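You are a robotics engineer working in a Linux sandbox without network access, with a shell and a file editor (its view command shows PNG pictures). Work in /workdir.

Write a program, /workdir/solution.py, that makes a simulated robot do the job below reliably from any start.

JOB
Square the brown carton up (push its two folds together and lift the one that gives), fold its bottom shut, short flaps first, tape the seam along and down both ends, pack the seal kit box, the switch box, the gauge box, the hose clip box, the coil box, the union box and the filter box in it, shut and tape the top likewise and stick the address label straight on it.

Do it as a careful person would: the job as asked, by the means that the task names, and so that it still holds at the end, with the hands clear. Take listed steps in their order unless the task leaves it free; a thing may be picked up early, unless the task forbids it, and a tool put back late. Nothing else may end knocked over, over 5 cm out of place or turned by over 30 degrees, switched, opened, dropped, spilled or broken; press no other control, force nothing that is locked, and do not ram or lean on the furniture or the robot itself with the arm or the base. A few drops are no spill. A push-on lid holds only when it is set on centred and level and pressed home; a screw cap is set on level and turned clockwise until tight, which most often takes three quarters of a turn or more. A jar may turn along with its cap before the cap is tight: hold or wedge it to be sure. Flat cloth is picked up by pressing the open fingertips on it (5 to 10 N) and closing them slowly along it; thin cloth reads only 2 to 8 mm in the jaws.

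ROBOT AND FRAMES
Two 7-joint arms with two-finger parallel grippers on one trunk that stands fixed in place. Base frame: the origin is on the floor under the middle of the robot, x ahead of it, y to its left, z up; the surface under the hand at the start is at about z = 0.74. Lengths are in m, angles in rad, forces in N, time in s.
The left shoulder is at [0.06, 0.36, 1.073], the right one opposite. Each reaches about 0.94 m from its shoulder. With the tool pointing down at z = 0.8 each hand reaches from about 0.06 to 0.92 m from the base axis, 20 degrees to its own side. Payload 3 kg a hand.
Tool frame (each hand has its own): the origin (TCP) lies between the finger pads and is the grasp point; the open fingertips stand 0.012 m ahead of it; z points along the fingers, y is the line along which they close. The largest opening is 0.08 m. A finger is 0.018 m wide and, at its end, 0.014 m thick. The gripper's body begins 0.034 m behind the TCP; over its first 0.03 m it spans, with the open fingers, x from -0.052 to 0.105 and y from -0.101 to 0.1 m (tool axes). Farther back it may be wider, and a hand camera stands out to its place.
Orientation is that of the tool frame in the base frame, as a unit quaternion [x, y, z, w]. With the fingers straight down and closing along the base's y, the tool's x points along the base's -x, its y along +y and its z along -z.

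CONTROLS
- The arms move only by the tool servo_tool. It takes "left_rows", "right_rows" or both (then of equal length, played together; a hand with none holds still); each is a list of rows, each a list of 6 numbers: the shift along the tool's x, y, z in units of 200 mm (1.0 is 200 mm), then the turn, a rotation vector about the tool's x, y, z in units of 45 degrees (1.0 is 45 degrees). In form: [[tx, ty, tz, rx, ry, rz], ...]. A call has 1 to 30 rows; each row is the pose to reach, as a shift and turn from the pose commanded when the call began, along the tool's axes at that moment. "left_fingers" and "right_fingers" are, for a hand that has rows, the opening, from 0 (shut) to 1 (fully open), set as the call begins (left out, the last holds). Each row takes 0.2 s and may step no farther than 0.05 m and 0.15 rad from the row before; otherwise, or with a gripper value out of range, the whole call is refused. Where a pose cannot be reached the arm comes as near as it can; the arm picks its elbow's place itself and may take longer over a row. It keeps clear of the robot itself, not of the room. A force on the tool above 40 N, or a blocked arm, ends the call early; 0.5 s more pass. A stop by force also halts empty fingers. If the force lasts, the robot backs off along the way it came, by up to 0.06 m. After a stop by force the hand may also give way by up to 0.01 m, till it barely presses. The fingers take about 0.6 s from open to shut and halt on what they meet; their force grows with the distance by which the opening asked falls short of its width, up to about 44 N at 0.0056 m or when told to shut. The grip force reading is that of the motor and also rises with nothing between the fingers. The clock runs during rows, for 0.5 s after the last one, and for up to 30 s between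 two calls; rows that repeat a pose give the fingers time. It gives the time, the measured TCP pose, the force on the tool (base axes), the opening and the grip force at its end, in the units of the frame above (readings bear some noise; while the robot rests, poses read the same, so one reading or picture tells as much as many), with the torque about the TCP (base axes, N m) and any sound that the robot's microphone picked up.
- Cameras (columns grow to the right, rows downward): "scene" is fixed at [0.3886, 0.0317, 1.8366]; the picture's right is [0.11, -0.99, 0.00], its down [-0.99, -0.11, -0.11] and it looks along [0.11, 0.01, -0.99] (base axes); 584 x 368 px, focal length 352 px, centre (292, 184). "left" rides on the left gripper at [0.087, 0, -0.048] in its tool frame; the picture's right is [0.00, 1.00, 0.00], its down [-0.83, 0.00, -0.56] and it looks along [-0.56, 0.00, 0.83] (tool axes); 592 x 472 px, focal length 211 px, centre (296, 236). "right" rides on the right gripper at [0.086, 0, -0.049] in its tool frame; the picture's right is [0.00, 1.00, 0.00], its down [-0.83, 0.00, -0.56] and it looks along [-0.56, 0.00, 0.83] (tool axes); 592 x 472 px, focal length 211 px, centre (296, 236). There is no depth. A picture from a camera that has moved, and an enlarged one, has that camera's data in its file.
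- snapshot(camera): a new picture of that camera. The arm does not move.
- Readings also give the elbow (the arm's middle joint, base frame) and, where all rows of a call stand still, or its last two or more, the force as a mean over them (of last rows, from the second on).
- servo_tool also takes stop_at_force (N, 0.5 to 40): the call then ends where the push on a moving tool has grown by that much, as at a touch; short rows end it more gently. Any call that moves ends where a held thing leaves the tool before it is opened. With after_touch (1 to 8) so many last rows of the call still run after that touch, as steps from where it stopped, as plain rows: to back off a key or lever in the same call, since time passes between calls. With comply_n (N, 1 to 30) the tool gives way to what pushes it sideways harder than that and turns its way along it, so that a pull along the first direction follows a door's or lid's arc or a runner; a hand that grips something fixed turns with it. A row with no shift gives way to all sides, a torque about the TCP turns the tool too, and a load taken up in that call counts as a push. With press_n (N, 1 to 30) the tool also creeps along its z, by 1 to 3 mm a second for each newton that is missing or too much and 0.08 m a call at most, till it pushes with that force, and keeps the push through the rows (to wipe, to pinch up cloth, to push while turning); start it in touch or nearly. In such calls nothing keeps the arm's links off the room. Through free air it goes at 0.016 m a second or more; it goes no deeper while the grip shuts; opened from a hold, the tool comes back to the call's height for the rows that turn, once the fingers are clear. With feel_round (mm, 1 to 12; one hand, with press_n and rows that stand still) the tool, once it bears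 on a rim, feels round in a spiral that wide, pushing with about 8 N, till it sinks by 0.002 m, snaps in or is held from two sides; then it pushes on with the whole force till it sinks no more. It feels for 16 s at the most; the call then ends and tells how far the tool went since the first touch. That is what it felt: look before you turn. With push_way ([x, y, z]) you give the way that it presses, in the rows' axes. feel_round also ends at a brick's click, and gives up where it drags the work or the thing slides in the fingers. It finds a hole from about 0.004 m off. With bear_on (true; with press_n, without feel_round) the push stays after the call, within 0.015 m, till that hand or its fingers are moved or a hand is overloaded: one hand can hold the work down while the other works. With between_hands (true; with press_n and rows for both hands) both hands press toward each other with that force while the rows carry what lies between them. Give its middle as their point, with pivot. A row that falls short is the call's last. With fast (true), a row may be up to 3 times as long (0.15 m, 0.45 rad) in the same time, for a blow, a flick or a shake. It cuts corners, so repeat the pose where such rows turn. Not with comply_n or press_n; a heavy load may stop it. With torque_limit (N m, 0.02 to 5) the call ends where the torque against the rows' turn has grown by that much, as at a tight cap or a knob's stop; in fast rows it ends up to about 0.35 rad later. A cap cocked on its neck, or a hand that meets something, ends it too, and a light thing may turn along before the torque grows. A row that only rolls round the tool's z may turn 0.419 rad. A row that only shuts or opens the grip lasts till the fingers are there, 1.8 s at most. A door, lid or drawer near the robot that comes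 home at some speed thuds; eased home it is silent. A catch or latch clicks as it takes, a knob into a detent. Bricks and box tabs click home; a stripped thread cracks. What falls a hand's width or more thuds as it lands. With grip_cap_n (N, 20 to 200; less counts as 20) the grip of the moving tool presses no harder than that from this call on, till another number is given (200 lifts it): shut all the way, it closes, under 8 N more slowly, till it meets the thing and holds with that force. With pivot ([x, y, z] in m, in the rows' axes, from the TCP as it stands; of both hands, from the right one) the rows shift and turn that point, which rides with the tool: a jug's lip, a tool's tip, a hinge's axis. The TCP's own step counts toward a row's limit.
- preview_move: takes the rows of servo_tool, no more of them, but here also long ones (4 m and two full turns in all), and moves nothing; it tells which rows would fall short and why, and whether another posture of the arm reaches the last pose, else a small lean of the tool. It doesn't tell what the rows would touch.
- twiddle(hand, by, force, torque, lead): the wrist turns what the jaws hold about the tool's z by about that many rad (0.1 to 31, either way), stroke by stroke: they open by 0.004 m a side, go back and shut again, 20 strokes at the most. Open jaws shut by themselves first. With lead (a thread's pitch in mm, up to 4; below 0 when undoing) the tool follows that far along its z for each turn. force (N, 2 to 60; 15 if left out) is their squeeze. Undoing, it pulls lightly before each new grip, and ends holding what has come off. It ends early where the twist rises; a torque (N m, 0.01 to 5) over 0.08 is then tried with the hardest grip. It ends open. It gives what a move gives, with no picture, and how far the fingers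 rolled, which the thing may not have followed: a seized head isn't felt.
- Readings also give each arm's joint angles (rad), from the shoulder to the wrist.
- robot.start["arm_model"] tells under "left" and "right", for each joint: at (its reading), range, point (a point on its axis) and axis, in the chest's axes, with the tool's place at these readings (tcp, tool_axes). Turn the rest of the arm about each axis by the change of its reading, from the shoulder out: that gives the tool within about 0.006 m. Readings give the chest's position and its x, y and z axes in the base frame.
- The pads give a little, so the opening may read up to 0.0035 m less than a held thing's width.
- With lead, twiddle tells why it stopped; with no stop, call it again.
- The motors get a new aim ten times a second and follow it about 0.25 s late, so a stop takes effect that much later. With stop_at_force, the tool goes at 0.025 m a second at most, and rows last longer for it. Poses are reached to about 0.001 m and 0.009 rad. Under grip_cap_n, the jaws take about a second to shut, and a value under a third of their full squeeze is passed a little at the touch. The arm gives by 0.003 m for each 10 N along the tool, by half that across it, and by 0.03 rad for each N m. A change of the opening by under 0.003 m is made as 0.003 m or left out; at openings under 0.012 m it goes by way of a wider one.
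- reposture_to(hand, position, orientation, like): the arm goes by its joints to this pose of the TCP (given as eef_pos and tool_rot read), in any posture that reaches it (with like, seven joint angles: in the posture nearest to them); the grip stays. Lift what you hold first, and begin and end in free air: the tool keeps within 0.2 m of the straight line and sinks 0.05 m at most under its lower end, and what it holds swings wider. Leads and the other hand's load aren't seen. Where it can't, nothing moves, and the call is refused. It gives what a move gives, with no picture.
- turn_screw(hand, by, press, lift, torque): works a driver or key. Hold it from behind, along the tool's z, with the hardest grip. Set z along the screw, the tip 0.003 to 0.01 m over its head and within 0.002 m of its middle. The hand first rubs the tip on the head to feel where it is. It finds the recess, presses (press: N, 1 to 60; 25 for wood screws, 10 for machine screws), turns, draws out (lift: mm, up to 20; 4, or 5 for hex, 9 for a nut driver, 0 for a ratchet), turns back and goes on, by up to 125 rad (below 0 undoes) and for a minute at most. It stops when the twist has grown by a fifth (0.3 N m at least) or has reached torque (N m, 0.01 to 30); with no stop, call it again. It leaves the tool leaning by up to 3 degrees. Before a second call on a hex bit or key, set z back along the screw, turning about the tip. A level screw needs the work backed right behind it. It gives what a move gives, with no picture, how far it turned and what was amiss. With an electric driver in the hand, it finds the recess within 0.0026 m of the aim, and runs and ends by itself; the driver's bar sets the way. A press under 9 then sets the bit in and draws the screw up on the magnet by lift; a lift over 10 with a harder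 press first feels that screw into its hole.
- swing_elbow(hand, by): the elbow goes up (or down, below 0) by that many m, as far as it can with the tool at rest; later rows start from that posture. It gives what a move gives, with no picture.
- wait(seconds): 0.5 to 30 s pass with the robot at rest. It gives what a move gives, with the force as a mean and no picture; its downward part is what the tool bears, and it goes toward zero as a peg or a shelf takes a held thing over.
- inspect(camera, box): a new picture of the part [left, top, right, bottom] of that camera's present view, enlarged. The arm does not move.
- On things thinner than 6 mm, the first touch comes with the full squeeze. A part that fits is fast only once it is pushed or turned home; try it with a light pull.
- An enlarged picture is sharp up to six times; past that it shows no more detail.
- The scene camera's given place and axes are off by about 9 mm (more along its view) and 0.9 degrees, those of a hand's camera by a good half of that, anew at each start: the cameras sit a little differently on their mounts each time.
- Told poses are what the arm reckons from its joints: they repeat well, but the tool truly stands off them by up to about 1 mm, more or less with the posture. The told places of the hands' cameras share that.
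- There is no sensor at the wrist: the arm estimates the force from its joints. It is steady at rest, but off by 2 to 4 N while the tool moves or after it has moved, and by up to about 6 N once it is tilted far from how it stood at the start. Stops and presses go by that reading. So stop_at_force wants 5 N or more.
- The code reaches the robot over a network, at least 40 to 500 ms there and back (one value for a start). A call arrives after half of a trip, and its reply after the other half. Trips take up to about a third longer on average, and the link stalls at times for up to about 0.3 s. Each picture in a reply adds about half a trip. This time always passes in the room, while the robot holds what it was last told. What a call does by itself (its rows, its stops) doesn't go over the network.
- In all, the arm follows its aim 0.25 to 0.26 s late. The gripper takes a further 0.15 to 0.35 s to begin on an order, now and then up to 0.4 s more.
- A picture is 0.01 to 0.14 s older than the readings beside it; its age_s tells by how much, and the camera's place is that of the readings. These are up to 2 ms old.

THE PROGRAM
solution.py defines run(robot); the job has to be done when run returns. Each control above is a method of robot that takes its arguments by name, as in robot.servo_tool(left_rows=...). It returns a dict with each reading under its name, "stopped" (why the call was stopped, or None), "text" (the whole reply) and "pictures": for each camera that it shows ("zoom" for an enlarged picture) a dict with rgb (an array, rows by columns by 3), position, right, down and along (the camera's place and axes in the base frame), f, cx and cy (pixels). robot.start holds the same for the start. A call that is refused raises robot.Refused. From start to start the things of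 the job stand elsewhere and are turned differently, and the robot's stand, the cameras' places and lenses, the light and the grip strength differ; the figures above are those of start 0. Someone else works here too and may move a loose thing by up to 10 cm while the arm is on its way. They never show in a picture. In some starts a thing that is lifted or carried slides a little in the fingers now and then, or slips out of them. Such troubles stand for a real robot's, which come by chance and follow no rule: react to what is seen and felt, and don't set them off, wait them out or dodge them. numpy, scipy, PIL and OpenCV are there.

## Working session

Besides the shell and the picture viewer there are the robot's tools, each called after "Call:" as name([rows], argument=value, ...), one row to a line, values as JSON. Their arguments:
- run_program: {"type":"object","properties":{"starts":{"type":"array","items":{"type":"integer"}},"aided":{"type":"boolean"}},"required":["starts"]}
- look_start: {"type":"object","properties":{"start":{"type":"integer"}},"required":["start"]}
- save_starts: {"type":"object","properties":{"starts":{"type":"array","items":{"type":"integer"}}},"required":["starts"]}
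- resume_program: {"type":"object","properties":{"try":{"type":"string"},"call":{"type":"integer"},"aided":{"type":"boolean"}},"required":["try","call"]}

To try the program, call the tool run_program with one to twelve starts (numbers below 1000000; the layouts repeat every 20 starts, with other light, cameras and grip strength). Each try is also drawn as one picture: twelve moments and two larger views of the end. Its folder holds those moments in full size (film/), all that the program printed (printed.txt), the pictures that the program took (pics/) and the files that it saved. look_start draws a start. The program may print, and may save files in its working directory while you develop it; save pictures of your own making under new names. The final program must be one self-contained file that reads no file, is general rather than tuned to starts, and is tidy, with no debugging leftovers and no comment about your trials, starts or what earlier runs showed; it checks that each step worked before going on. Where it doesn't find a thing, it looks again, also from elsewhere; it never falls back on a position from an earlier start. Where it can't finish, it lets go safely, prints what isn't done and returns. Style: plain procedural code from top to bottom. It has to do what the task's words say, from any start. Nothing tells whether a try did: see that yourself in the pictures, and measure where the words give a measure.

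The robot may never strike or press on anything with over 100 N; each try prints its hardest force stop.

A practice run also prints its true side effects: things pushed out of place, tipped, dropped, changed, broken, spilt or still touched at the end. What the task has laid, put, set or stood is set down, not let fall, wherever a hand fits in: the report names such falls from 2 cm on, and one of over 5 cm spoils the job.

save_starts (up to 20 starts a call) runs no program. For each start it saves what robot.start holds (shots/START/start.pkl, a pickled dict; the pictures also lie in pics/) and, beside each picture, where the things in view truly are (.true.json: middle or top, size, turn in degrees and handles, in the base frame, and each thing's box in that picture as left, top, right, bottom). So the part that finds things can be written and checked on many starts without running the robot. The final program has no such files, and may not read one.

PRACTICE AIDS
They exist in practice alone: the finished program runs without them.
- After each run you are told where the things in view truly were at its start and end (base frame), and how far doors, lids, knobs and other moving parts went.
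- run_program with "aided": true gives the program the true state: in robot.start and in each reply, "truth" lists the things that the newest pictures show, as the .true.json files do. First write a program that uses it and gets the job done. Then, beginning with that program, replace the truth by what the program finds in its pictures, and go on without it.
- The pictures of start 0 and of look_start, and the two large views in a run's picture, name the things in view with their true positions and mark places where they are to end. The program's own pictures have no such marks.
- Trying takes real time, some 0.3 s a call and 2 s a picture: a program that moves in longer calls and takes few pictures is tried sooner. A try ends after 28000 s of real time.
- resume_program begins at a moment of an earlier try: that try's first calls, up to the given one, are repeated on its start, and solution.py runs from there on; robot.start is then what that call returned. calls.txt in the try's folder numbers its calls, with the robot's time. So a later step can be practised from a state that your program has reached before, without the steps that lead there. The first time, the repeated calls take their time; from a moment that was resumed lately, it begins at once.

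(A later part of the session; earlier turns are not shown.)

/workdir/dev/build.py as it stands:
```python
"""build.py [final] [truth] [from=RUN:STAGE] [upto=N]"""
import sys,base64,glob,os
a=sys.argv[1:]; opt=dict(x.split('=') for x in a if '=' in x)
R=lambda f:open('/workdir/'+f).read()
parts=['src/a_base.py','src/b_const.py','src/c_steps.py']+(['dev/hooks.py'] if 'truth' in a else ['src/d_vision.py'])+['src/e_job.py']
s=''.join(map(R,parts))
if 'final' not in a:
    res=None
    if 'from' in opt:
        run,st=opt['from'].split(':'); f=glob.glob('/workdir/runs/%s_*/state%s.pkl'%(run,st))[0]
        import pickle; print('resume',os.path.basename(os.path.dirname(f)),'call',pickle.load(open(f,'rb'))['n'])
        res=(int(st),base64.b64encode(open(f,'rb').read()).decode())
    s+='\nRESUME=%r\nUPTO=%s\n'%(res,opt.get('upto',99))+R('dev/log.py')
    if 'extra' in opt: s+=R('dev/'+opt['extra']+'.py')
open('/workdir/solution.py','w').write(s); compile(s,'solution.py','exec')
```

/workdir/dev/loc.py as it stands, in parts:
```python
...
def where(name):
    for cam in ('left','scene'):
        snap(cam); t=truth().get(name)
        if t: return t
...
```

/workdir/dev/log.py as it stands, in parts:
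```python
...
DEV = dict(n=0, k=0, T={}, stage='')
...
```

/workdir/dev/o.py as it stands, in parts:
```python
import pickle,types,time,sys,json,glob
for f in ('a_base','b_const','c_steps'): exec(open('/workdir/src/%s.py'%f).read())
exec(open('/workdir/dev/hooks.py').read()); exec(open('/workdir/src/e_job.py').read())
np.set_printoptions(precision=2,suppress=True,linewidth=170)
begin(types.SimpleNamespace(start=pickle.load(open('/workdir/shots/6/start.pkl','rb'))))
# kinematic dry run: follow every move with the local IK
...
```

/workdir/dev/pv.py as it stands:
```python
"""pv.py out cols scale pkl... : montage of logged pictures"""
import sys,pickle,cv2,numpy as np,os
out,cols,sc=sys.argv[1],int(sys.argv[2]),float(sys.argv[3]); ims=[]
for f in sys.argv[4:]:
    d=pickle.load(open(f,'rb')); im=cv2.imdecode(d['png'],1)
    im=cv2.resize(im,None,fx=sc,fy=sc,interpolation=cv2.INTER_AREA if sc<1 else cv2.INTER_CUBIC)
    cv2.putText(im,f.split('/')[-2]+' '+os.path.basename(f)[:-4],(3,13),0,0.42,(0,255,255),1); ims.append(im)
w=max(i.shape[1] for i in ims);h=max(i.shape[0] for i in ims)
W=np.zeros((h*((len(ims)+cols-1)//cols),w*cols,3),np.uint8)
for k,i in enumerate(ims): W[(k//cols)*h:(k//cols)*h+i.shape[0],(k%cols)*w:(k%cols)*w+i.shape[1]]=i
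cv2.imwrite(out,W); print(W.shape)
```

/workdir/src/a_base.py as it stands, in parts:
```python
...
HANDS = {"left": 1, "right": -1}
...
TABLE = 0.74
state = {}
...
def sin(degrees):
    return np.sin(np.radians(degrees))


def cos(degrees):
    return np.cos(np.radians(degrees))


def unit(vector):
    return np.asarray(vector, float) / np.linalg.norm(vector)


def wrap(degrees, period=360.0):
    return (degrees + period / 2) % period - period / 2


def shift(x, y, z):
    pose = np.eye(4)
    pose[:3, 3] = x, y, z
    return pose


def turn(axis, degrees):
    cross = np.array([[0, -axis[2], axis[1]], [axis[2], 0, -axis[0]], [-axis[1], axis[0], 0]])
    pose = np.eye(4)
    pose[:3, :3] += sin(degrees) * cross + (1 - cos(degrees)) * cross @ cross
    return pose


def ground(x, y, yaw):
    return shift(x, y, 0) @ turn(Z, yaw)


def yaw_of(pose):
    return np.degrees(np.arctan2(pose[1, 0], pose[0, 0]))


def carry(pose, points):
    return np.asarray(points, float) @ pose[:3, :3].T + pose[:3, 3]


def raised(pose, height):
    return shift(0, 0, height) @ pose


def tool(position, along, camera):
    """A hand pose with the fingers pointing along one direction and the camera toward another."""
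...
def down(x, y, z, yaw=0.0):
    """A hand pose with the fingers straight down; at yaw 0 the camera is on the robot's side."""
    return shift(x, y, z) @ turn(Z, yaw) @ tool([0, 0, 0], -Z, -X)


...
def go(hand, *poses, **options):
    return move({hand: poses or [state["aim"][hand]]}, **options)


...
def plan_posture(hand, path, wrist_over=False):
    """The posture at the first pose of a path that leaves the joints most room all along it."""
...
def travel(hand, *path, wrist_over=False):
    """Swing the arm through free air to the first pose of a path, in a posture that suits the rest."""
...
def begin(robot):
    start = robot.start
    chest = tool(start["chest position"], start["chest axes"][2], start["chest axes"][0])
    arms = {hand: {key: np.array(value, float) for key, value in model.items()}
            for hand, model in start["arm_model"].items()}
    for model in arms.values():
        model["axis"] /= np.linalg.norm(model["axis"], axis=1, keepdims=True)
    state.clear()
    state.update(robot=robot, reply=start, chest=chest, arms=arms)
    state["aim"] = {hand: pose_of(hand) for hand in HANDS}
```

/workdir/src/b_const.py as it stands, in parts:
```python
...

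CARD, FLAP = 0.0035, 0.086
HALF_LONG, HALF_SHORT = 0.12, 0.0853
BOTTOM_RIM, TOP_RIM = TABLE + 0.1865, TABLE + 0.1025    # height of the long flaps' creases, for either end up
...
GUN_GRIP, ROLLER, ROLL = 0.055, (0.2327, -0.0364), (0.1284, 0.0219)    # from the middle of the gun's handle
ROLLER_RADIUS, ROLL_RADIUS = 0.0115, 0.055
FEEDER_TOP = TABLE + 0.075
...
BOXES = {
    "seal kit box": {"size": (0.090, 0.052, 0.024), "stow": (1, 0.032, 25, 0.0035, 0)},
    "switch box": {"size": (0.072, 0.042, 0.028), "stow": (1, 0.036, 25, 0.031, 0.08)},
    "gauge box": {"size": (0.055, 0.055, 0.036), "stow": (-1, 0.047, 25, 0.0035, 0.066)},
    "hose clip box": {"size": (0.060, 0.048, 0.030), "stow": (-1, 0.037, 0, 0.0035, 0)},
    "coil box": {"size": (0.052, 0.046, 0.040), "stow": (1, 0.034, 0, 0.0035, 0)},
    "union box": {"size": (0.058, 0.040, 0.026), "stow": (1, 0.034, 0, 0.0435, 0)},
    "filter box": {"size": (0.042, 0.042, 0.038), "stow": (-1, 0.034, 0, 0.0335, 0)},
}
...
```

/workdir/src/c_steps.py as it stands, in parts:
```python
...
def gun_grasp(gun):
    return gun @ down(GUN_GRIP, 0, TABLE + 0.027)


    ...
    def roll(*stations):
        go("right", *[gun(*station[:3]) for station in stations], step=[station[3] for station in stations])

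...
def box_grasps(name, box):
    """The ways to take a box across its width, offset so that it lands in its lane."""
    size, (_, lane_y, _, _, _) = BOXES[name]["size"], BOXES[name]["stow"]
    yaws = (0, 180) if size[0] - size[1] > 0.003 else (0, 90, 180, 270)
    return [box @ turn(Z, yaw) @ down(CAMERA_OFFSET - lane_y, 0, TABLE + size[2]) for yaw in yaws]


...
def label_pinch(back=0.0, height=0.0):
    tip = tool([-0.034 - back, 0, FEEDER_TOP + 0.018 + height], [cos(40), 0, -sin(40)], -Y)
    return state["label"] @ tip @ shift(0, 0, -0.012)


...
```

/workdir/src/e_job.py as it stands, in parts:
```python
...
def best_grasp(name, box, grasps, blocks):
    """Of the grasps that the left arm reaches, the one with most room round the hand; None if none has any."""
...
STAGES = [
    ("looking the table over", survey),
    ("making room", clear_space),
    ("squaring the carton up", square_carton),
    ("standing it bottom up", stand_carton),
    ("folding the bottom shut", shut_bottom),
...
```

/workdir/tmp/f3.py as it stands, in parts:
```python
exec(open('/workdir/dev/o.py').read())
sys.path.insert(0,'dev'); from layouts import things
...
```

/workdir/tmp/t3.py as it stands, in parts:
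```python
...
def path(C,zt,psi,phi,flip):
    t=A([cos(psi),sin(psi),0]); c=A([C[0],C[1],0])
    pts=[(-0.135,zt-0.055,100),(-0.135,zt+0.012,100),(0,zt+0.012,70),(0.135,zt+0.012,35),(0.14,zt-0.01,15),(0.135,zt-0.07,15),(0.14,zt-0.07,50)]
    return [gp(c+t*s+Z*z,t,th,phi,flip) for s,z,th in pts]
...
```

View /tmp/m.png

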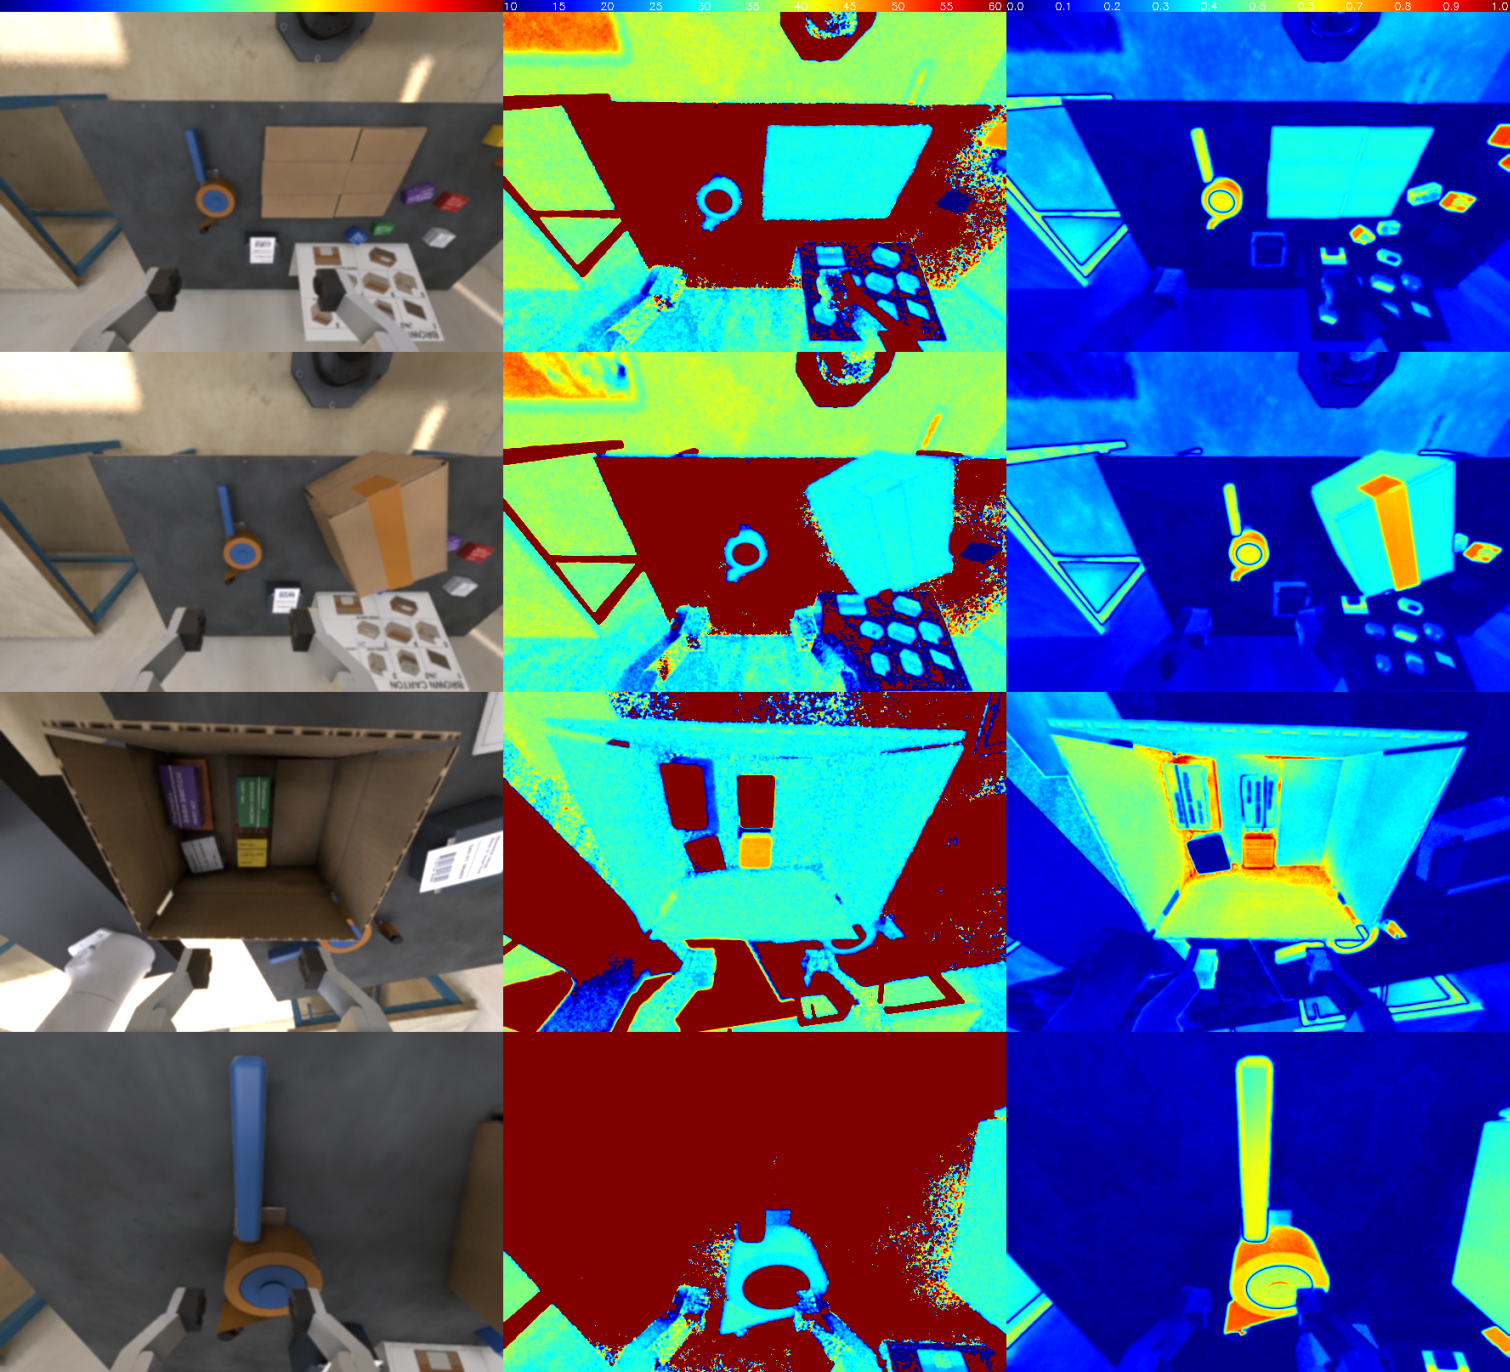

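```bash
cd /workdir; cat > src/d1_fit.py <<'EOF'


# ---------------------------------------------------------------- pictures

# Hue, its spread and the least saturation, once the table's grey has been made neutral.
COLOURS = {"card": (30, 6, 0.27), "tape": (29, 7, 0.57), "orange": (21, 6, 0.55), "purple": (267, 22, 0.2),
           "red": (0, 12, 0.4), "blue": (220, 16, 0.38), "green": (125, 35, 0.22), "yellow": (49, 9, 0.5)}


def project(view, points):
    local = carry(view["back"], points)
    return view["f"] * local[..., :2] / np.maximum(local[..., 2:], 0.02) + view["centre"]


def on_level(view, pixel, height):
    """The point at a given height that a pixel shows."""
    camera = np.linalg.inv(view["back"])
    ray = camera[:3, :3] @ np.r_[(pixel - view["centre"]) / view["f"], 1]
    return camera[:3, 3] + ray * (height - camera[2, 3]) / min(ray[2], -0.01)


def sample(image, pixels):
    """The picture's values at an array of pixels, and 0 outside it."""
    pixels = np.atleast_3d(pixels).astype(np.float32)
    return cv2.remap(image, pixels, None, cv2.INTER_LINEAR, borderValue=0)


def silhouette(view, parts):
    """A mask of what convex parts, each given by its corners, cover in a picture."""
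    mask = np.zeros(view["rgb"].shape[:2], np.uint8)
    for part in parts:
        corners = np.clip(16 * project(view, part), -1e6, 1e6).astype(np.int32)
        cv2.fillConvexPoly(mask, cv2.convexHull(corners), 1, cv2.LINE_8, 4)
    return mask


def table_grey(rgb):
    pixels = rgb[120:280, 100:500].reshape(-1, 3)
    grey = pixels[pixels.min(axis=1) > 0.7 * pixels.max(axis=1)]
    return np.median(grey[grey.sum(axis=1) <= np.percentile(grey.sum(axis=1), 60)], axis=0)


def look(hand):
    """A picture from a hand's camera, with its colours balanced and the hand itself masked out."""
    picture = call("snapshot", camera=hand)["pictures"][hand]
    rgb = cv2.GaussianBlur(picture["rgb"].astype(np.float32), (0, 0), 0.7)
    if hand not in state["greys"]:
        state["greys"][hand] = table_grey(rgb)
    camera = tool(picture["position"], picture["along"], picture["right"]) @ state["mounts"][hand]
    view = {"hand": hand, "back": np.linalg.inv(camera), "f": picture["f"], "maps": {},
            "centre": np.array([picture["cx"], picture["cy"]]) - 0.5, "rgb": rgb / state["greys"][hand]}
    view["hsv"] = cv2.cvtColor(view["rgb"], cv2.COLOR_RGB2HSV)
    fingers = [[[x, side * (opening(hand) / 2 + y), z] for x in (-0.016, 0.017)
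                for y, z in ((-0.006, 0.018), (0.021, 0.018), (-0.004, -0.04), (0.05, -0.04))] for side in (1, -1)]
    view["free"] = 1.0 - silhouette(view, carry(pose_of(hand), fingers)).astype(np.float32)
    view["free"][int(picture["cy"] + 0.6 * picture["f"]):] = 0
    return view


def likeness(view, colours):
    """For each pixel, from 1 (has one of these colours) to -1 (has none); 0 where the hand hides it."""
    if colours not in view["maps"]:
        hue, saturation, value = cv2.split(view["hsv"])
        margins = []
        for colour in colours.split():
            if colour in COLOURS:
                middle, spread, least = COLOURS[colour]
                margins.append(np.minimum(3 - 3 * np.abs(wrap(hue - middle)) / spread, 20 * (saturation - least)))
            else:
                bright = {"white": 3 * (value - 1.7), "dark": 5 * (1.5 - value), "grey": 1}[colour]
                margins.append(np.minimum(20 * (0.2 - saturation), bright))
        view["maps"][colours] = (np.clip(np.max(margins, axis=0), -1, 1) * view["free"]).astype(np.float32)
    return view["maps"][colours]


def blobs(view, colours, height):
    """The middles of the larger patches of a colour that lie over the table, taken to be at this height."""
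    mask = cv2.morphologyEx((likeness(view, colours) > 0).astype(np.uint8), cv2.MORPH_CLOSE, np.ones((3, 3)))
    _, _, stats, middles = cv2.connectedComponentsWithStats(mask)
    order = [index for index in np.argsort(-stats[:, 4]) if index and stats[index, 4] > 25]
    points = [on_level(view, middles[index], height) for index in order]
    return [point[:2] for point in points
            if state["edge"] - 0.03 < point[0] < state["edge"] + 0.62 and -0.8 < point[1] < state["side"] + 0.03][:6]


# ---------------------------------------------------------------- fitting shapes to pictures
# A model turns a list of values, and the view it is wanted for, into convex parts.

def overlap(model, values, views, colours):
    total = 0.0
    for view in views:
        mask = silhouette(view, model(values, view))
        total += cv2.mean(likeness(view, colours), mask)[0] * cv2.countNonZero(mask)
    return total


def search(model, starts, strides, views, colours):
    """From the best of some starting values, step toward those whose outline covers most of the colour."""
    best, values = max(((overlap(model, start, views, colours), np.array(start, float)) for start in starts),
                       key=lambda pair: pair[0])
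    moves = [sign * row for row in np.diag(strides) if row.any() for sign in (1, -1)]
    for scale in (1, 0.5, 0.25, 0.12):
        for _ in range(12):
            before = best
            for step in moves:
                score = overlap(model, values + scale * step, views, colours)
                if score > best:
                    best, values = score, values + scale * step
            if best == before:
                break
    return values


def outline(view, parts):
    """Places along the outline of the parts: weights on their corners, and outward directions in the picture."""
    corners = [project(view, part).astype(np.float32) for part in parts]
    first = np.cumsum([0] + [len(part) for part in parts])
    hulls = [cv2.convexHull(points, returnPoints=False)[:, 0] for points in corners]
    pixels, weights, normals = np.vstack(corners), [], []
    for offset, hull in zip(first, hulls):
        for start, end in zip(offset + hull, offset + np.roll(hull, -1)):
            side = pixels[end] - pixels[start]
            count = int(min(np.linalg.norm(side) / 3, 60))
            row = np.zeros((count, len(pixels)))
            row[:, end] = (np.arange(count) + 0.5) / max(count, 1)
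            row[:, start] = 1 - row[:, end]
            weights.append(row)
            normals += [unit([side[1], -side[0]])] * count if count else []
    weights, normals = np.vstack(weights), np.reshape(normals, (-1, 2))
    places, keep = project(view, weights @ np.vstack(parts)), np.ones(len(weights), bool)
    for points, hull in zip(corners, hulls):
        sides = np.roll(points[hull], -1, axis=0) - points[hull]
        for beyond in (0.2, 3):
            offsets = (places + beyond * normals)[:, None] - points[hull]
            keep &= (sides[:, 0] * offsets[..., 1] - sides[:, 1] * offsets[..., 0] <= 0).any(axis=1)
    return weights[keep], normals[keep]


def match_edges(view, parts, colours, reach):
    """For the places on an outline, the nearest sharp edge where the colour ends; and how many could be seen."""
    weights, normals = outline(view, parts)
    if not len(weights):
        return weights, normals, normals, 0
    offsets = np.arange(-reach - 3, reach + 3.1, 0.5)
    places = project(view, weights @ np.vstack(parts))
    rays = places[:, None] + offsets[:, None] * normals[:, None]
    rgb, like = sample(view["rgb"], rays), sample(likeness(view, colours), rays)
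    slope = np.linalg.norm(rgb[:, 2:] - rgb[:, :-2], axis=2)
    left, here, right = slope[:, 4:-6], slope[:, 5:-5], slope[:, 6:-4]
    fitting = (like[:, :-12] + like[:, 2:-10] > 0.3) & (like[:, 12:] < -0.3) & (here >= left) & (here > right)
    strength = np.where(fitting, here / (1 + (offsets[6:-6] / reach) ** 2), 0)
    rows, best = np.arange(len(weights)), strength.argmax(axis=1)
    left, here, right = left[rows, best], here[rows, best], right[rows, best]
    distance = offsets[6:-6][best] + 0.25 * (right - left) / np.maximum(2 * here - left - right, 1e-6)
    seen = sample(view["free"], rays).min(axis=1) > 0.9
    found = seen & (strength[rows, best] > 0.04)
    return weights[found], normals[found], (places + distance[:, None] * normals)[found], seen.sum()


def refine(model, values, spreads, views, colours, reaches=(4, 2)):
    """Fit the values to the edges in the pictures; also gives the share of the outline that lies on an edge."""
    first, spreads = np.array(values, float), np.array(spreads, float)
    change = np.zeros(len(first))

    def misses(change):
        return np.concatenate([((project(view, weights @ np.vstack(model(first + spreads * change, view))) - edges)
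                                * normals).sum(axis=1) for view, (weights, normals, edges, _) in zip(views, matches)])

    for reach in reaches:
        matches = [match_edges(view, model(first + spreads * change, view), colours, reach) for view in views]
        change = least_squares(lambda change: np.r_[misses(change), 0.5 * change], change,
                               loss="soft_l1", f_scale=0.4, diff_step=None, max_nfev=15).x
    return first + spreads * change, (np.abs(misses(change)) < 1).sum() / max(20, sum(match[3] for match in matches))


# ---------------------------------------------------------------- the shapes of the things

def cuboid(pose, low, high):
    return carry(pose, [[x, y, z] for x in (low[0], high[0]) for y in (low[1], high[1]) for z in (low[2], high[2])])


def disc(pose, middle, radius, heights):
    return carry(pose, [[middle[0] + radius * cos(angle), middle[1] + radius * sin(angle), z]
                        for angle in range(0, 360, 18) for z in heights])


def carton_shape(lie, values):
    """Walls and flaps, from x, y, yaw, the angle between the walls, and the angles of the four upper flaps."""
    x, y, yaw, rack, *flaps = values
    side = 0.085 * np.array([cos(rack), sin(rack), 0])
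    body = ground(x, y, yaw) @ {
        "lying": tool([0, -side[0], TABLE + CARD + side[1]], -X, -Y),
        "bottom up": shift(0, 0, BOTTOM_RIM - 0.0505),
        "on end": tool([0, 0, TABLE + HALF_LONG + CARD], -X, Z),
        "upright": shift(0, 0, TOP_RIM - 0.0505)}[lie]
    parts = []
    for index, flap in enumerate(flaps):
        sign, long = 1 - 2 * (index % 2), index > 1
        middle, half, rim = (side, HALF_LONG, 0.0505) if long else (HALF_LONG * X, 0.085, 0.047)
        wall = body @ shift(*(sign * middle)) @ turn(Z, 90 - 90 * sign + (0 if long else rack - 180))
        parts.append(cuboid(wall, (-half, 0, -rim), (half, CARD, rim)))
        for end, angle in ((1, flap), (-1, 0 if lie in ("lying", "bottom up") else 90)):
            hinge = wall @ shift(0, CARD / 2, end * rim) @ turn(X, end * angle)
            parts.append(cuboid(hinge, (SLOT - half, -CARD / 2, 0), (half - SLOT, CARD / 2, end * (0.0855 if long else 0.0845))))
    return parts


def box_shape(size, values, floor=TABLE):
    half = np.array(size) / 2
    return [cuboid(raised(ground(*values), floor + half[2]), -half, half)]


def gun_shape(values, view=None):
    gun = raised(ground(*values), TABLE)
    return [cuboid(gun, (-0.063, -0.011, 0.016), (0.07, 0.011, 0.042)), disc(gun, ROLL, ROLL_RADIUS, (0.005, 0.053))]


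def label_shape(values, height):
    return box_shape((0.114, 0.076, 0.0002), values, height)
EOF
sed -i 's/^CARD, FLAP = 0.0035, 0.086/CARD, FLAP, SLOT = 0.0035, 0.086, 0.003/' src/b_const.py
cat > dev/v.py <<'EOF'
"""offline harness: exec the sources, feed logged pictures"""
import pickle,types,time,sys,json,glob,os
os.chdir('/workdir')
for f in ('a_base','b_const','c_steps','d1_fit','d2_see','e_job'):
    if os.path.exists('src/%s.py'%f): exec(compile(open('src/%s.py'%f).read(),f,'exec'))
np.set_printoptions(precision=4,suppress=True,linewidth=190)
def reset():
    begin(types.SimpleNamespace(start=pickle.load(open('/workdir/shots/6/start.pkl','rb'))))
    state.update(greys={},mounts={h:np.eye(4) for h in HANDS},edge=0.25,side=0.6)
reset()
CUR={}
def call(control,**a):
    d=CUR['d']; return {'pictures':{d['cam']:{**d,'rgb':cv2.imdecode(d['png'],1)[...,::-1]}}}
def pose_of(h): return CUR['d']['hands'][h] if CUR else np.eye(4)
def opening(h): return CUR['d']['gaps'][h]
def load(f):
    CUR['d']=d=pickle.load(open(f,'rb')); v=look(d['cam']); v['T']={t['name']:t for t in d['truth'] or []}; v['file']=f; v['d']=d; return v
def files(run,pat='*'): return [f for f in sorted(glob.glob('runs/%s/v*_%s_*.pkl'%(run,pat))) if 'scene' not in f]
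def draw(view,parts=None,colours=None,reach=3,sc=2,im=None):
    if im is None:
        im=np.clip(view['rgb'][...,::-1]*62*(0.6+0.4*view['free'][...,None]),0,255).astype(np.uint8)
        im=cv2.resize(im,None,fx=sc,fy=sc,interpolation=cv2.INTER_CUBIC)
        cv2.putText(im,'/'.join(view['file'].split('/')[-2:])[:-4],(3,13),0,0.45,(0,255,255),1)
    if parts is not None:
        w,n=outline(view,parts)
        P=lambda p:tuple(int(x) for x in np.round((p+0.5)*sc-0.5))
        for p in project(view,w@np.vstack(parts)): cv2.circle(im,P(p),1,(0,0,255),-1)
        if colours:
            for p in match_edges(view,parts,colours,reach)[2]: cv2.circle(im,P(p),1,(0,255,0),-1)
    return im
def show(ims,cols=2,sc=1,out='/tmp/m.png'):
    w=max(i.shape[1] for i in ims);h=max(i.shape[0] for i in ims)
    W=np.zeros((h*((len(ims)+cols-1)//cols),w*cols,3),np.uint8)
    for k,i in enumerate(ims): W[(k//cols)*h:(k//cols)*h+i.shape[0],(k%cols)*w:(k%cols)*w+i.shape[1]]=i
    cv2.imwrite(out,cv2.resize(W,None,fx=sc,fy=sc,interpolation=cv2.INTER_AREA))
EOF
cat > /tmp/a.py <<'EOF'
exec(open('/workdir/dev/v.py').read())
V=[load(f) for f in files('065_start6','survey')+files('065_start6','calib')]
def mount(v): return shift(*v[:3])@turn(X,v[3])@turn(Y,v[4])@turn(Z,v[5])
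def model(values,view):
    m=mount(values[3:9] if view['hand']=='left' else values[9:15]); back=view['back']
    return carry(np.linalg.inv(back)@np.linalg.inv(m)@back,carton_shape('lying',[*values[:3],2.1,0,0,0,0]))
t=time.time()
v0=search(lambda v,w:carton_shape('lying',[*v,2.1,0,0,0,0]),[[0.5,0,y] for y in(-30,0,30)],[0.03,0.03,8],V[:2],'card'); print(v0,time.time()-t)
v,q=refine(model,[*v0]+[0]*12,[0.02,0.02,5]+[0.005]*3+[0.5]*3+[0.005]*3+[0.5]*3,V,'card',(10,5,2,2)); print(v,q,time.time()-t)
for w in V:
    P=model(v,w); W,n,e,s=match_edges(w,P,'card',2); r=((project(w,W@np.vstack(P))-e)*n).sum(1); print(len(r),s,'mean %.2f sd %.2f'%(r.mean(),r.std()))
show([draw(w,model(v,w),'card')[:800] for w in (V[0],V[3],V[5],V[7])],2,0.7)
EOF
python3 /tmp/a.py
```

```text
Traceback (most recent call last):
  File "/tmp/a.py", line 1, in <module>
    exec(open('/workdir/dev/v.py').read())
    ~~~~^^^^^^^^^^^^^^^^^^^^^^^^^^^^^^^^^^
  File "<string>", line 5, in <module>
  File "e_job", line 250, in <module>
NameError: name 'survey' is not defined
```

View /tmp/m.png

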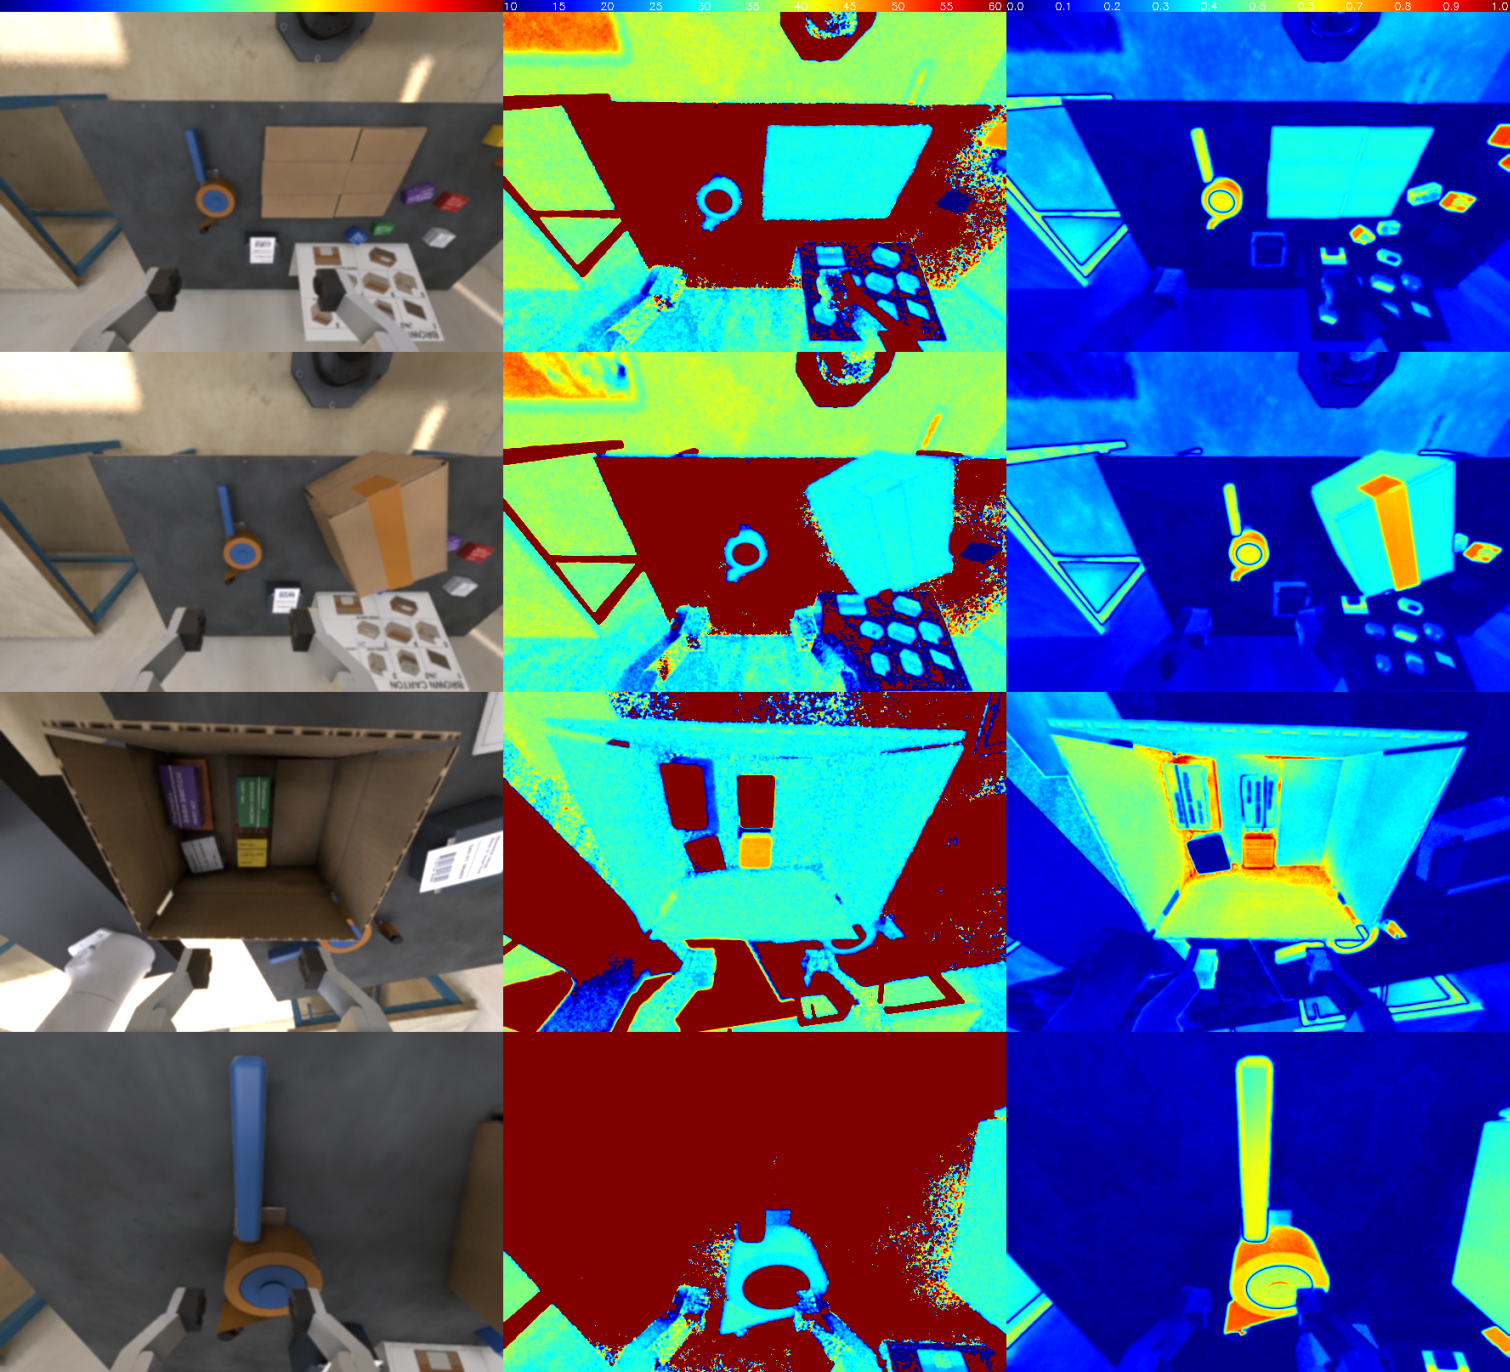

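```bash
cd /workdir; echo "def survey(): pass" > src/d2_see.py; python3 /tmp/a.py
```

```text
[ 0.5675 -0.0189 -1.04  ] 0.11058354377746582
[ 0.5607 -0.0166 -0.2676 -0.0022 -0.0054 -0.0122 -0.4745  0.237   0.1892  0.0022  0.0032 -0.0067  0.4483  0.1588  0.1507] 0.9006831318970048 2.012289524078369
184 185 mean -0.12 sd 0.35
217 217 mean -0.16 sd 0.37
241 244 mean 0.14 sd 0.56
267 271 mean -0.05 sd 0.44
233 234 mean 0.07 sd 0.78
246 246 mean -0.31 sd 0.62
260 270 mean -0.08 sd 0.38
225 236 mean 0.17 sd 0.82
```

```bash
cd /workdir; cat > /tmp/a.py <<'EOF'
exec(open('/workdir/dev/v.py').read())
V=[load(f) for f in files('065_start6','survey')+files('065_start6','calib')]
def mount(v): return shift(*v[:3])@turn(X,v[3])@turn(Y,v[4])@turn(Z,v[5])
def model(values,view):
    m=mount(values[3:9] if view['hand']=='left' else values[9:15]); back=view['back']
    return carry(np.linalg.inv(back)@np.linalg.inv(m)@back,carton_shape('lying',[*values[:3],2.1,0,0,0,0]))
v,q=refine(model,[0.56,-0.016,0]+[0]*12,[0.02,0.02,5]+[0.005]*3+[0.5]*3+[0.005]*3+[0.5]*3,V,'card',(10,5,2,2)); print(v,q)
ims=[]
for w in V:
    P=model(v,w); W,n,e,s=match_edges(w,P,'card',2); p=project(w,W@np.vstack(P)); r=((e-p)*n).sum(1)
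    im=draw(w,sc=1)
    for a,b,c in zip(p,n,r): cv2.line(im,tuple(a.astype(int)),tuple((a+b*c*15).astype(int)),(0,255,0) if c>0 else (0,0,255),1)
    ims.append(im[:380])
show(ims,3,0.9)
EOF
python3 /tmp/a.py
```

```text
[ 0.5607 -0.0166 -0.2645 -0.0023 -0.0054 -0.0122 -0.4701  0.2377  0.1887  0.0021  0.0032 -0.0066  0.4535  0.1652  0.1511] 0.8996321597477667
```

View /tmp/m.png

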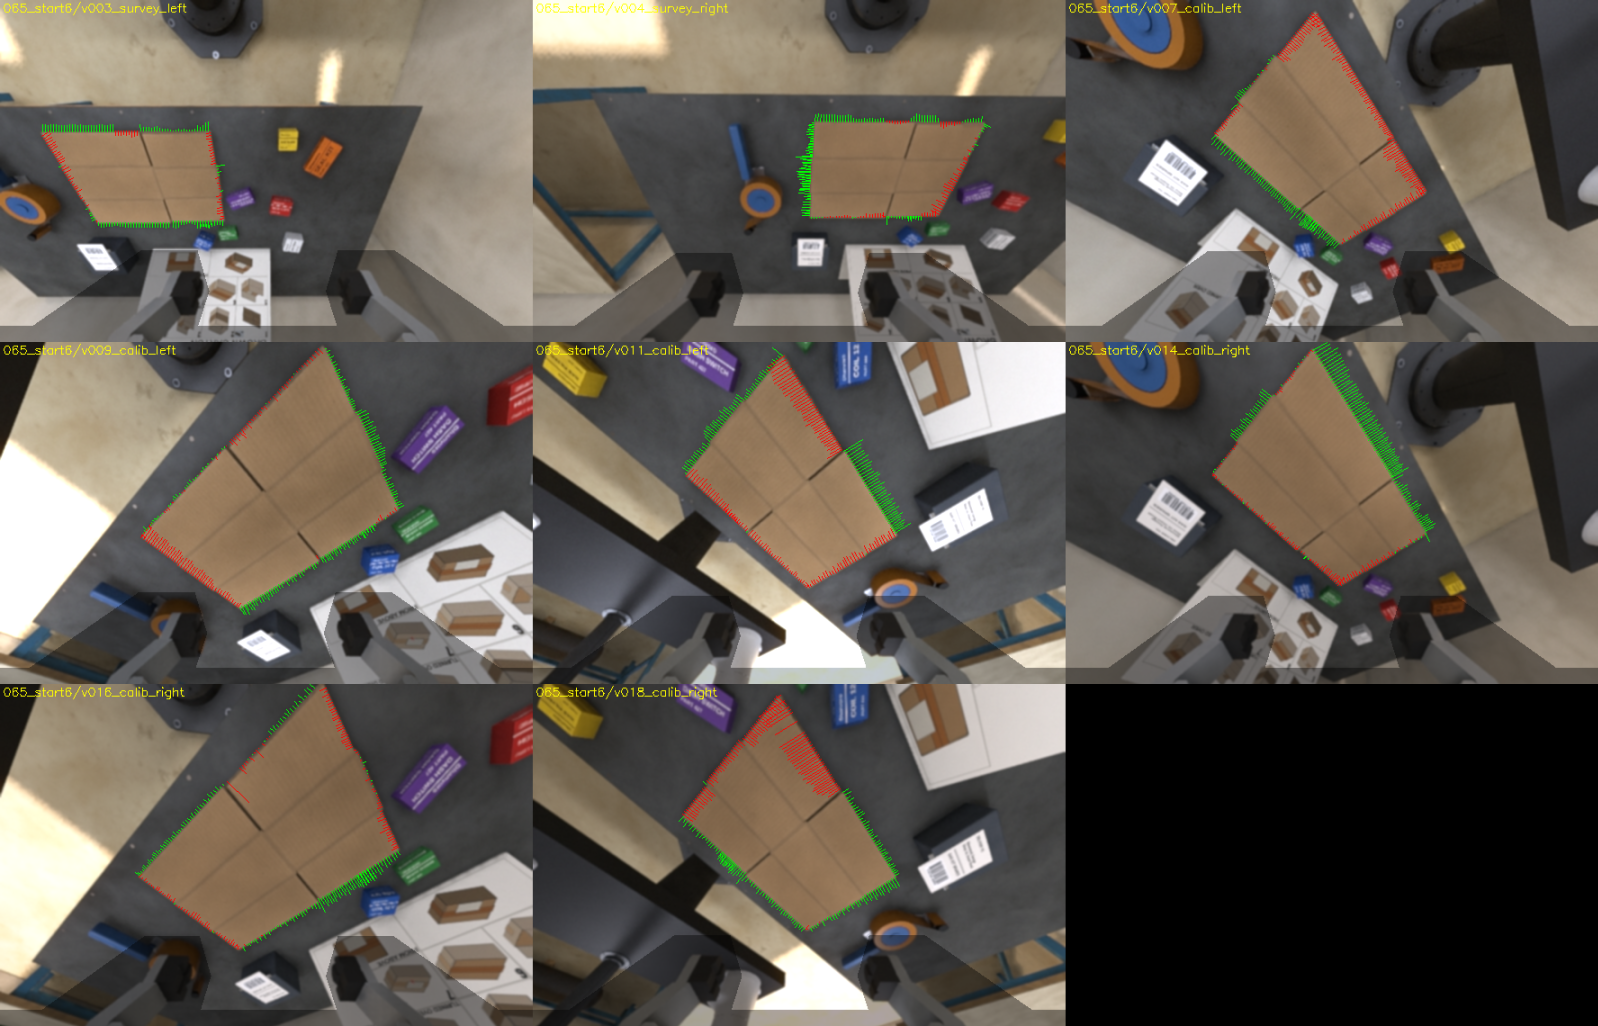

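```bash
cd /workdir; python3 - <<'EOF'
s=open('src/b_const.py').read()
for n,c in (("seal kit box","orange"),("switch box","purple"),("gauge box","white"),("hose clip box","red"),("coil box","blue"),("union box","green"),("filter box","yellow")):
    s=s.replace('"%s": {"size"'%n,'"%s": {"colour": "%s", "size"'%(n,c))
open('src/b_const.py','w').write(s)
s=open('src/d1_fit.py').read()
a=s.index('def blobs('); b=s.index('# ---------------------------------------------------------------- fitting shapes')
s=s[:a]+'''def blobs(view, colours, height, depth):
    """The middles of the larger patches of a colour, taken to lie at a height over the table's front part."""
    region = cuboid(np.eye(4), (state["edge"] - 0.03, -0.85, height), (depth, state["side"] + 0.03, height))
    mask = (likeness(view, colours) > 0) * silhouette(view, [region])
    _, _, stats, middles = cv2.connectedComponentsWithStats(cv2.morphologyEx(mask, cv2.MORPH_CLOSE, np.ones((3, 3))))
    order = [index for index in np.argsort(-stats[:, 4]) if index and stats[index, 4] > 25]
    return [on_level(view, middles[index], height)[:2] for index in order[:4]]


'''+s[b:]
open('src/d1_fit.py','w').write(s)
s=open('src/a_base.py').read()
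s=s.replace("state.update(robot=robot, reply=start, chest=chest, arms=arms)","state.update(robot=robot, reply=start, chest=chest, arms=arms, greys={}, mounts={hand: np.eye(4) for hand in HANDS})")
open('src/a_base.py','w').write(s)
s=open('dev/build.py').read()
s=s.replace("['src/d_vision.py']","['src/d1_fit.py','src/d2_see.py']")
open('dev/build.py','w').write(s)
EOF
cat > src/d2_see.py <<'EOF'


# ---------------------------------------------------------------- finding the things

def place_of(pose):
    return [pose[0, 3], pose[1, 3], yaw_of(pose)]


def overview(hand):
    """A picture from high over the hand's half of the table."""
    travel(hand, shift(0.36, 0.29 * HANDS[hand] - 0.05, TABLE + 0.45) @ turn(Y, -10) @ down(0, 0, 0))
    return look(hand)


def views_round(hand, point, yaws, height):
    """Pictures of a point on the table from those of several sides that the arm reaches."""
    poses = [ground(*point, yaw) @ down(0.086 - 0.5 * height, 0, TABLE + height) for yaw in yaws]
    views = []
    for pose in poses:
        if plan_posture(hand, [pose])[0] > 0.05:
            travel(hand, pose)
            views.append(look(hand))
    return views


def calibrate():
    """Find how the cameras really sit on the hands, from pictures of the flat carton from several sides."""
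    def mount(values):
        return shift(*values[:3]) @ turn(X, values[3]) @ turn(Y, values[4]) @ turn(Z, values[5])

    def flat(values, view=None):
        return carton_shape("lying", [*values[:3], FLAT_RACK, 0, 0, 0, 0])

    def as_seen(values, view):
        error = mount(values[3:9] if view["hand"] == "left" else values[9:])
        return carry(np.linalg.inv(error @ view["back"]) @ view["back"], flat(values))

    starts = [[x, y, yaw] for x in (0.4, 0.5, 0.6, 0.7) for y in (-0.2, -0.1, 0, 0.1) for yaw in (-25, 0, 25)]
    views = [overview(hand) for hand in HANDS]
    place = search(flat, starts, (0.03, 0.03, 8), views, "card")
    middle = carry(ground(*place), [0, -0.085, 0])[:2]
    for hand, yaws in (("left", (-20, -75, -130)), ("right", (-15, 40, 90))):
        views += views_round(hand, middle, yaws, 0.3)
        views.append(overview(hand))
    values, share = refine(as_seen, place.tolist() + [0] * 12, [0.02, 0.02, 5] + 2 * ([0.005] * 3 + [0.5] * 3),
                           views, "card", (10, 5, 2, 2))
    if share > 0.6:
        state["mounts"] = {"left": mount(values[3:9]), "right": mount(values[9:])}
        state.update(lie="lying", carton=ground(*values[:3]), rack=FLAT_RACK, short=[0, 0], long=[0, 0])
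    return share > 0.6


def see_table(views):
    """Find the table's front edge and left side, and the foot of the leaflet at its back."""
    xs, ys = np.arange(0.2, 1.05, 0.004), np.arange(-0.5, 0.8, 0.004)
    points = np.stack(np.meshgrid(xs, ys, [TABLE], indexing="ij"), axis=-1)[:, :, 0]
    top, white = (sum(sample(likeness(view, colours), project(view, points)) for view in views) > 0
                  for colours in ("dark card", "white"))
    state["edge"] = xs[np.argmax(top[:, ys < 0.35].mean(axis=1) > 0.7)]
    front = (xs > state["edge"]) & (xs < state["edge"] + 0.35)
    state["side"] = ys[::-1][np.argmax(top[front].mean(axis=0)[::-1] > 0.6)]
    state["leaflet"] = xs[np.argmax((white[:, ys < 0.35].sum(axis=1) > 60) & (xs > state["edge"] + 0.2))]


def find(model, starts, views, colours, least=0.55):
    """The best fit of a thing that lies on a level, from several groups of starts; None if none is good."""
    fits = [refine(model, search(model, group, (0.008, 0.008, 8), views, colours), (0.005, 0.005, 6), views, colours)
            for group in starts]
    values, share = max(fits, key=lambda fit: fit[1], default=(None, 0))
    return ground(*values) if share > least else None


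def at_blobs(views, colours, height, depth, yaws):
    places = []
    for place in [place for view in views for place in blobs(view, colours, height, depth)]:
        if all(np.linalg.norm(place - other) > 0.02 for other in places):
            places.append(place)
    return [[[*place, yaw] for yaw in yaws] for place in places]


def find_box(name, views):
    size, colour = BOXES[name]["size"], BOXES[name]["colour"]
    starts = at_blobs(views, colour, TABLE + size[2] / 2, state["leaflet"] - 0.015, range(0, 180, 20))
    return find(lambda values, view: box_shape(size, values), starts, views, colour)


def find_gun(views):
    return find(gun_shape, at_blobs(views, "blue", TABLE + 0.03, state["leaflet"], range(0, 360, 15)), views, "blue tape")


def find_label(views, height):
    starts = at_blobs(views, "white", height, state["leaflet"] + 0.2, range(-90, 90, 15))
    label = find(lambda values, view: label_shape(values, height), starts, views, "white")
    return None if label is None else ground(*label[:2, 3], wrap(yaw_of(label), 180))


def survey():
    calibrate()
    left, right = (look(hand) for hand in HANDS)
    see_table([left, right])
    lefts = [left] + views_round("left", (state["leaflet"] - 0.16, state["side"] - 0.33), (-90,), 0.36)
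    state["boxes"] = {name: find_box(name, lefts) for name in BOXES}
    state["gun"] = state["gun home"] = find_gun([right])
    state["label"] = state["feeder"] = find_label([right], FEEDER_TOP)
EOF
sed -i 's/^HALF_LONG, HALF_SHORT = 0.12, 0.0853/HALF_LONG, HALF_SHORT = 0.12, 0.0853\nFLAT_RACK = 2.1                                         # angle between the walls of the flat carton/' src/b_const.py
cat > dev/collect.py <<'EOF'

def _tagged(name):
    f = globals()[name]
    def g(*a, **k):
        old = DEV.get('tag'); DEV['tag'] = name.replace('_', '')
        try: return f(*a, **k)
        finally: DEV['tag'] = old
    globals()[name] = g
for _n in ('overview', 'views_round'): _tagged(_n)
def _collect():
    DEV['tag'] = 'survey'
    survey()
    print('table', state['edge'], state['side'], state['leaflet'], 'missing', [n for n, b in {**state['boxes'], 'gun': state['gun'], 'label': state['label']}.items() if b is None])
    for name, box in state['boxes'].items():
        if box is None: continue
        grasp = best_grasp(name, box, box_grasps(name, box), [])
        if grasp is None: print('no grasp', name); continue
        travel('left', raised(grasp, 0.2), grasp); go('left', raised(grasp, 0.075), grip=0.07)
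        DEV['tag'] = 'near' + name.split()[0]; look('left'); go('left', raised(grasp, 0.2))
    if state['gun'] is not None:
        g = gun_grasp(state['gun']); travel('right', raised(g, 0.25), g); DEV['tag'] = 'gun'; look('right'); call('wait', seconds=1); look('right')
        go('right', raised(g, 0.1), grip=0.05); DEV['tag'] = 'neargun'; look('right'); go('right', raised(g, 0.25))
    if state['label'] is not None:
        DEV['tag'] = 'label'; travel('right', state['label'] @ down(-0.08, 0, TABLE + 0.25)); look('right')
        travel('right', label_pinch(0.03, 0.08), label_pinch(0.03), label_pinch(), label_pinch(0, 0.1), wrist_over=True); DEV['tag'] = 'nearlabel'; look('right')
STAGES[:] = [('collect', _collect)]
EOF
cat > /tmp/a.py <<'EOF'
exec(open('/workdir/dev/v.py').read())
V=[load(f) for f in files('065_start6','survey')]
t=time.time(); see_table(V); print(state['edge'],state['side'],state['leaflet'])
for n in BOXES:
    b=find_box(n,V[:1]); print(n,b if b is None else np.array(place_of(b)),V[0]['T'][n]['centre'],V[0]['T'][n]['yaw'])
print(place_of(find_gun(V[1:])),place_of(find_label(V[1:],FEEDER_TOP)),time.time()-t)
for h,y in(('left',0.24),('right',-0.34)): print(plan_posture(h,[shift(0.36,y,TABLE+0.45)@turn(Y,-10)@down(0,0,0)]))
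EOF
python3 /tmp/a.py
```

```text
0.38000000000000017 0.584000000000001 0.8240000000000005
seal kit box [  0.4928   0.377  154.6913] [0.486, 0.382, 0.752] 154.0
switch box [  0.608    0.1634 112.3399] [0.606, 0.164, 0.754] -69.0
gauge box [ 0.776   0.3225 80.8062] [0.777, 0.327, 0.758] 170.0
hose clip box [ 0.6333  0.2784 81.8529] [0.631, 0.281, 0.755] 81.0
coil box [ 0.7654  0.0309 59.5092] [0.767, 0.029, 0.76] 60.0
union box [ 0.737   0.1132 95.5206] [0.738, 0.112, 0.753] 97.0
filter box [0.4458 0.2872 0.4831] [0.439, 0.289, 0.759] 90.0
[np.float64(0.4906192205027189), np.float64(-0.48116692962568985), np.float64(6.328549952456537)] [np.float64(0.7846314561033086), np.float64(-0.30712375554090465), np.float64(-0.047727634847461786)] 0.42342376708984375
(0.45, array([ 0.1725, -0.8835,  0.1743,  2.5486,  0.0871,  1.3017,  0.2785]))
(np.float64(0.44132441827755775), array([-0.0659, -0.9621,  0.0939,  2.5955,  0.0801,  1.3317, -0.0171]))
```

```bash
cd /workdir
python3 dev/build.py extra=collect
```

```text
(no output)
```

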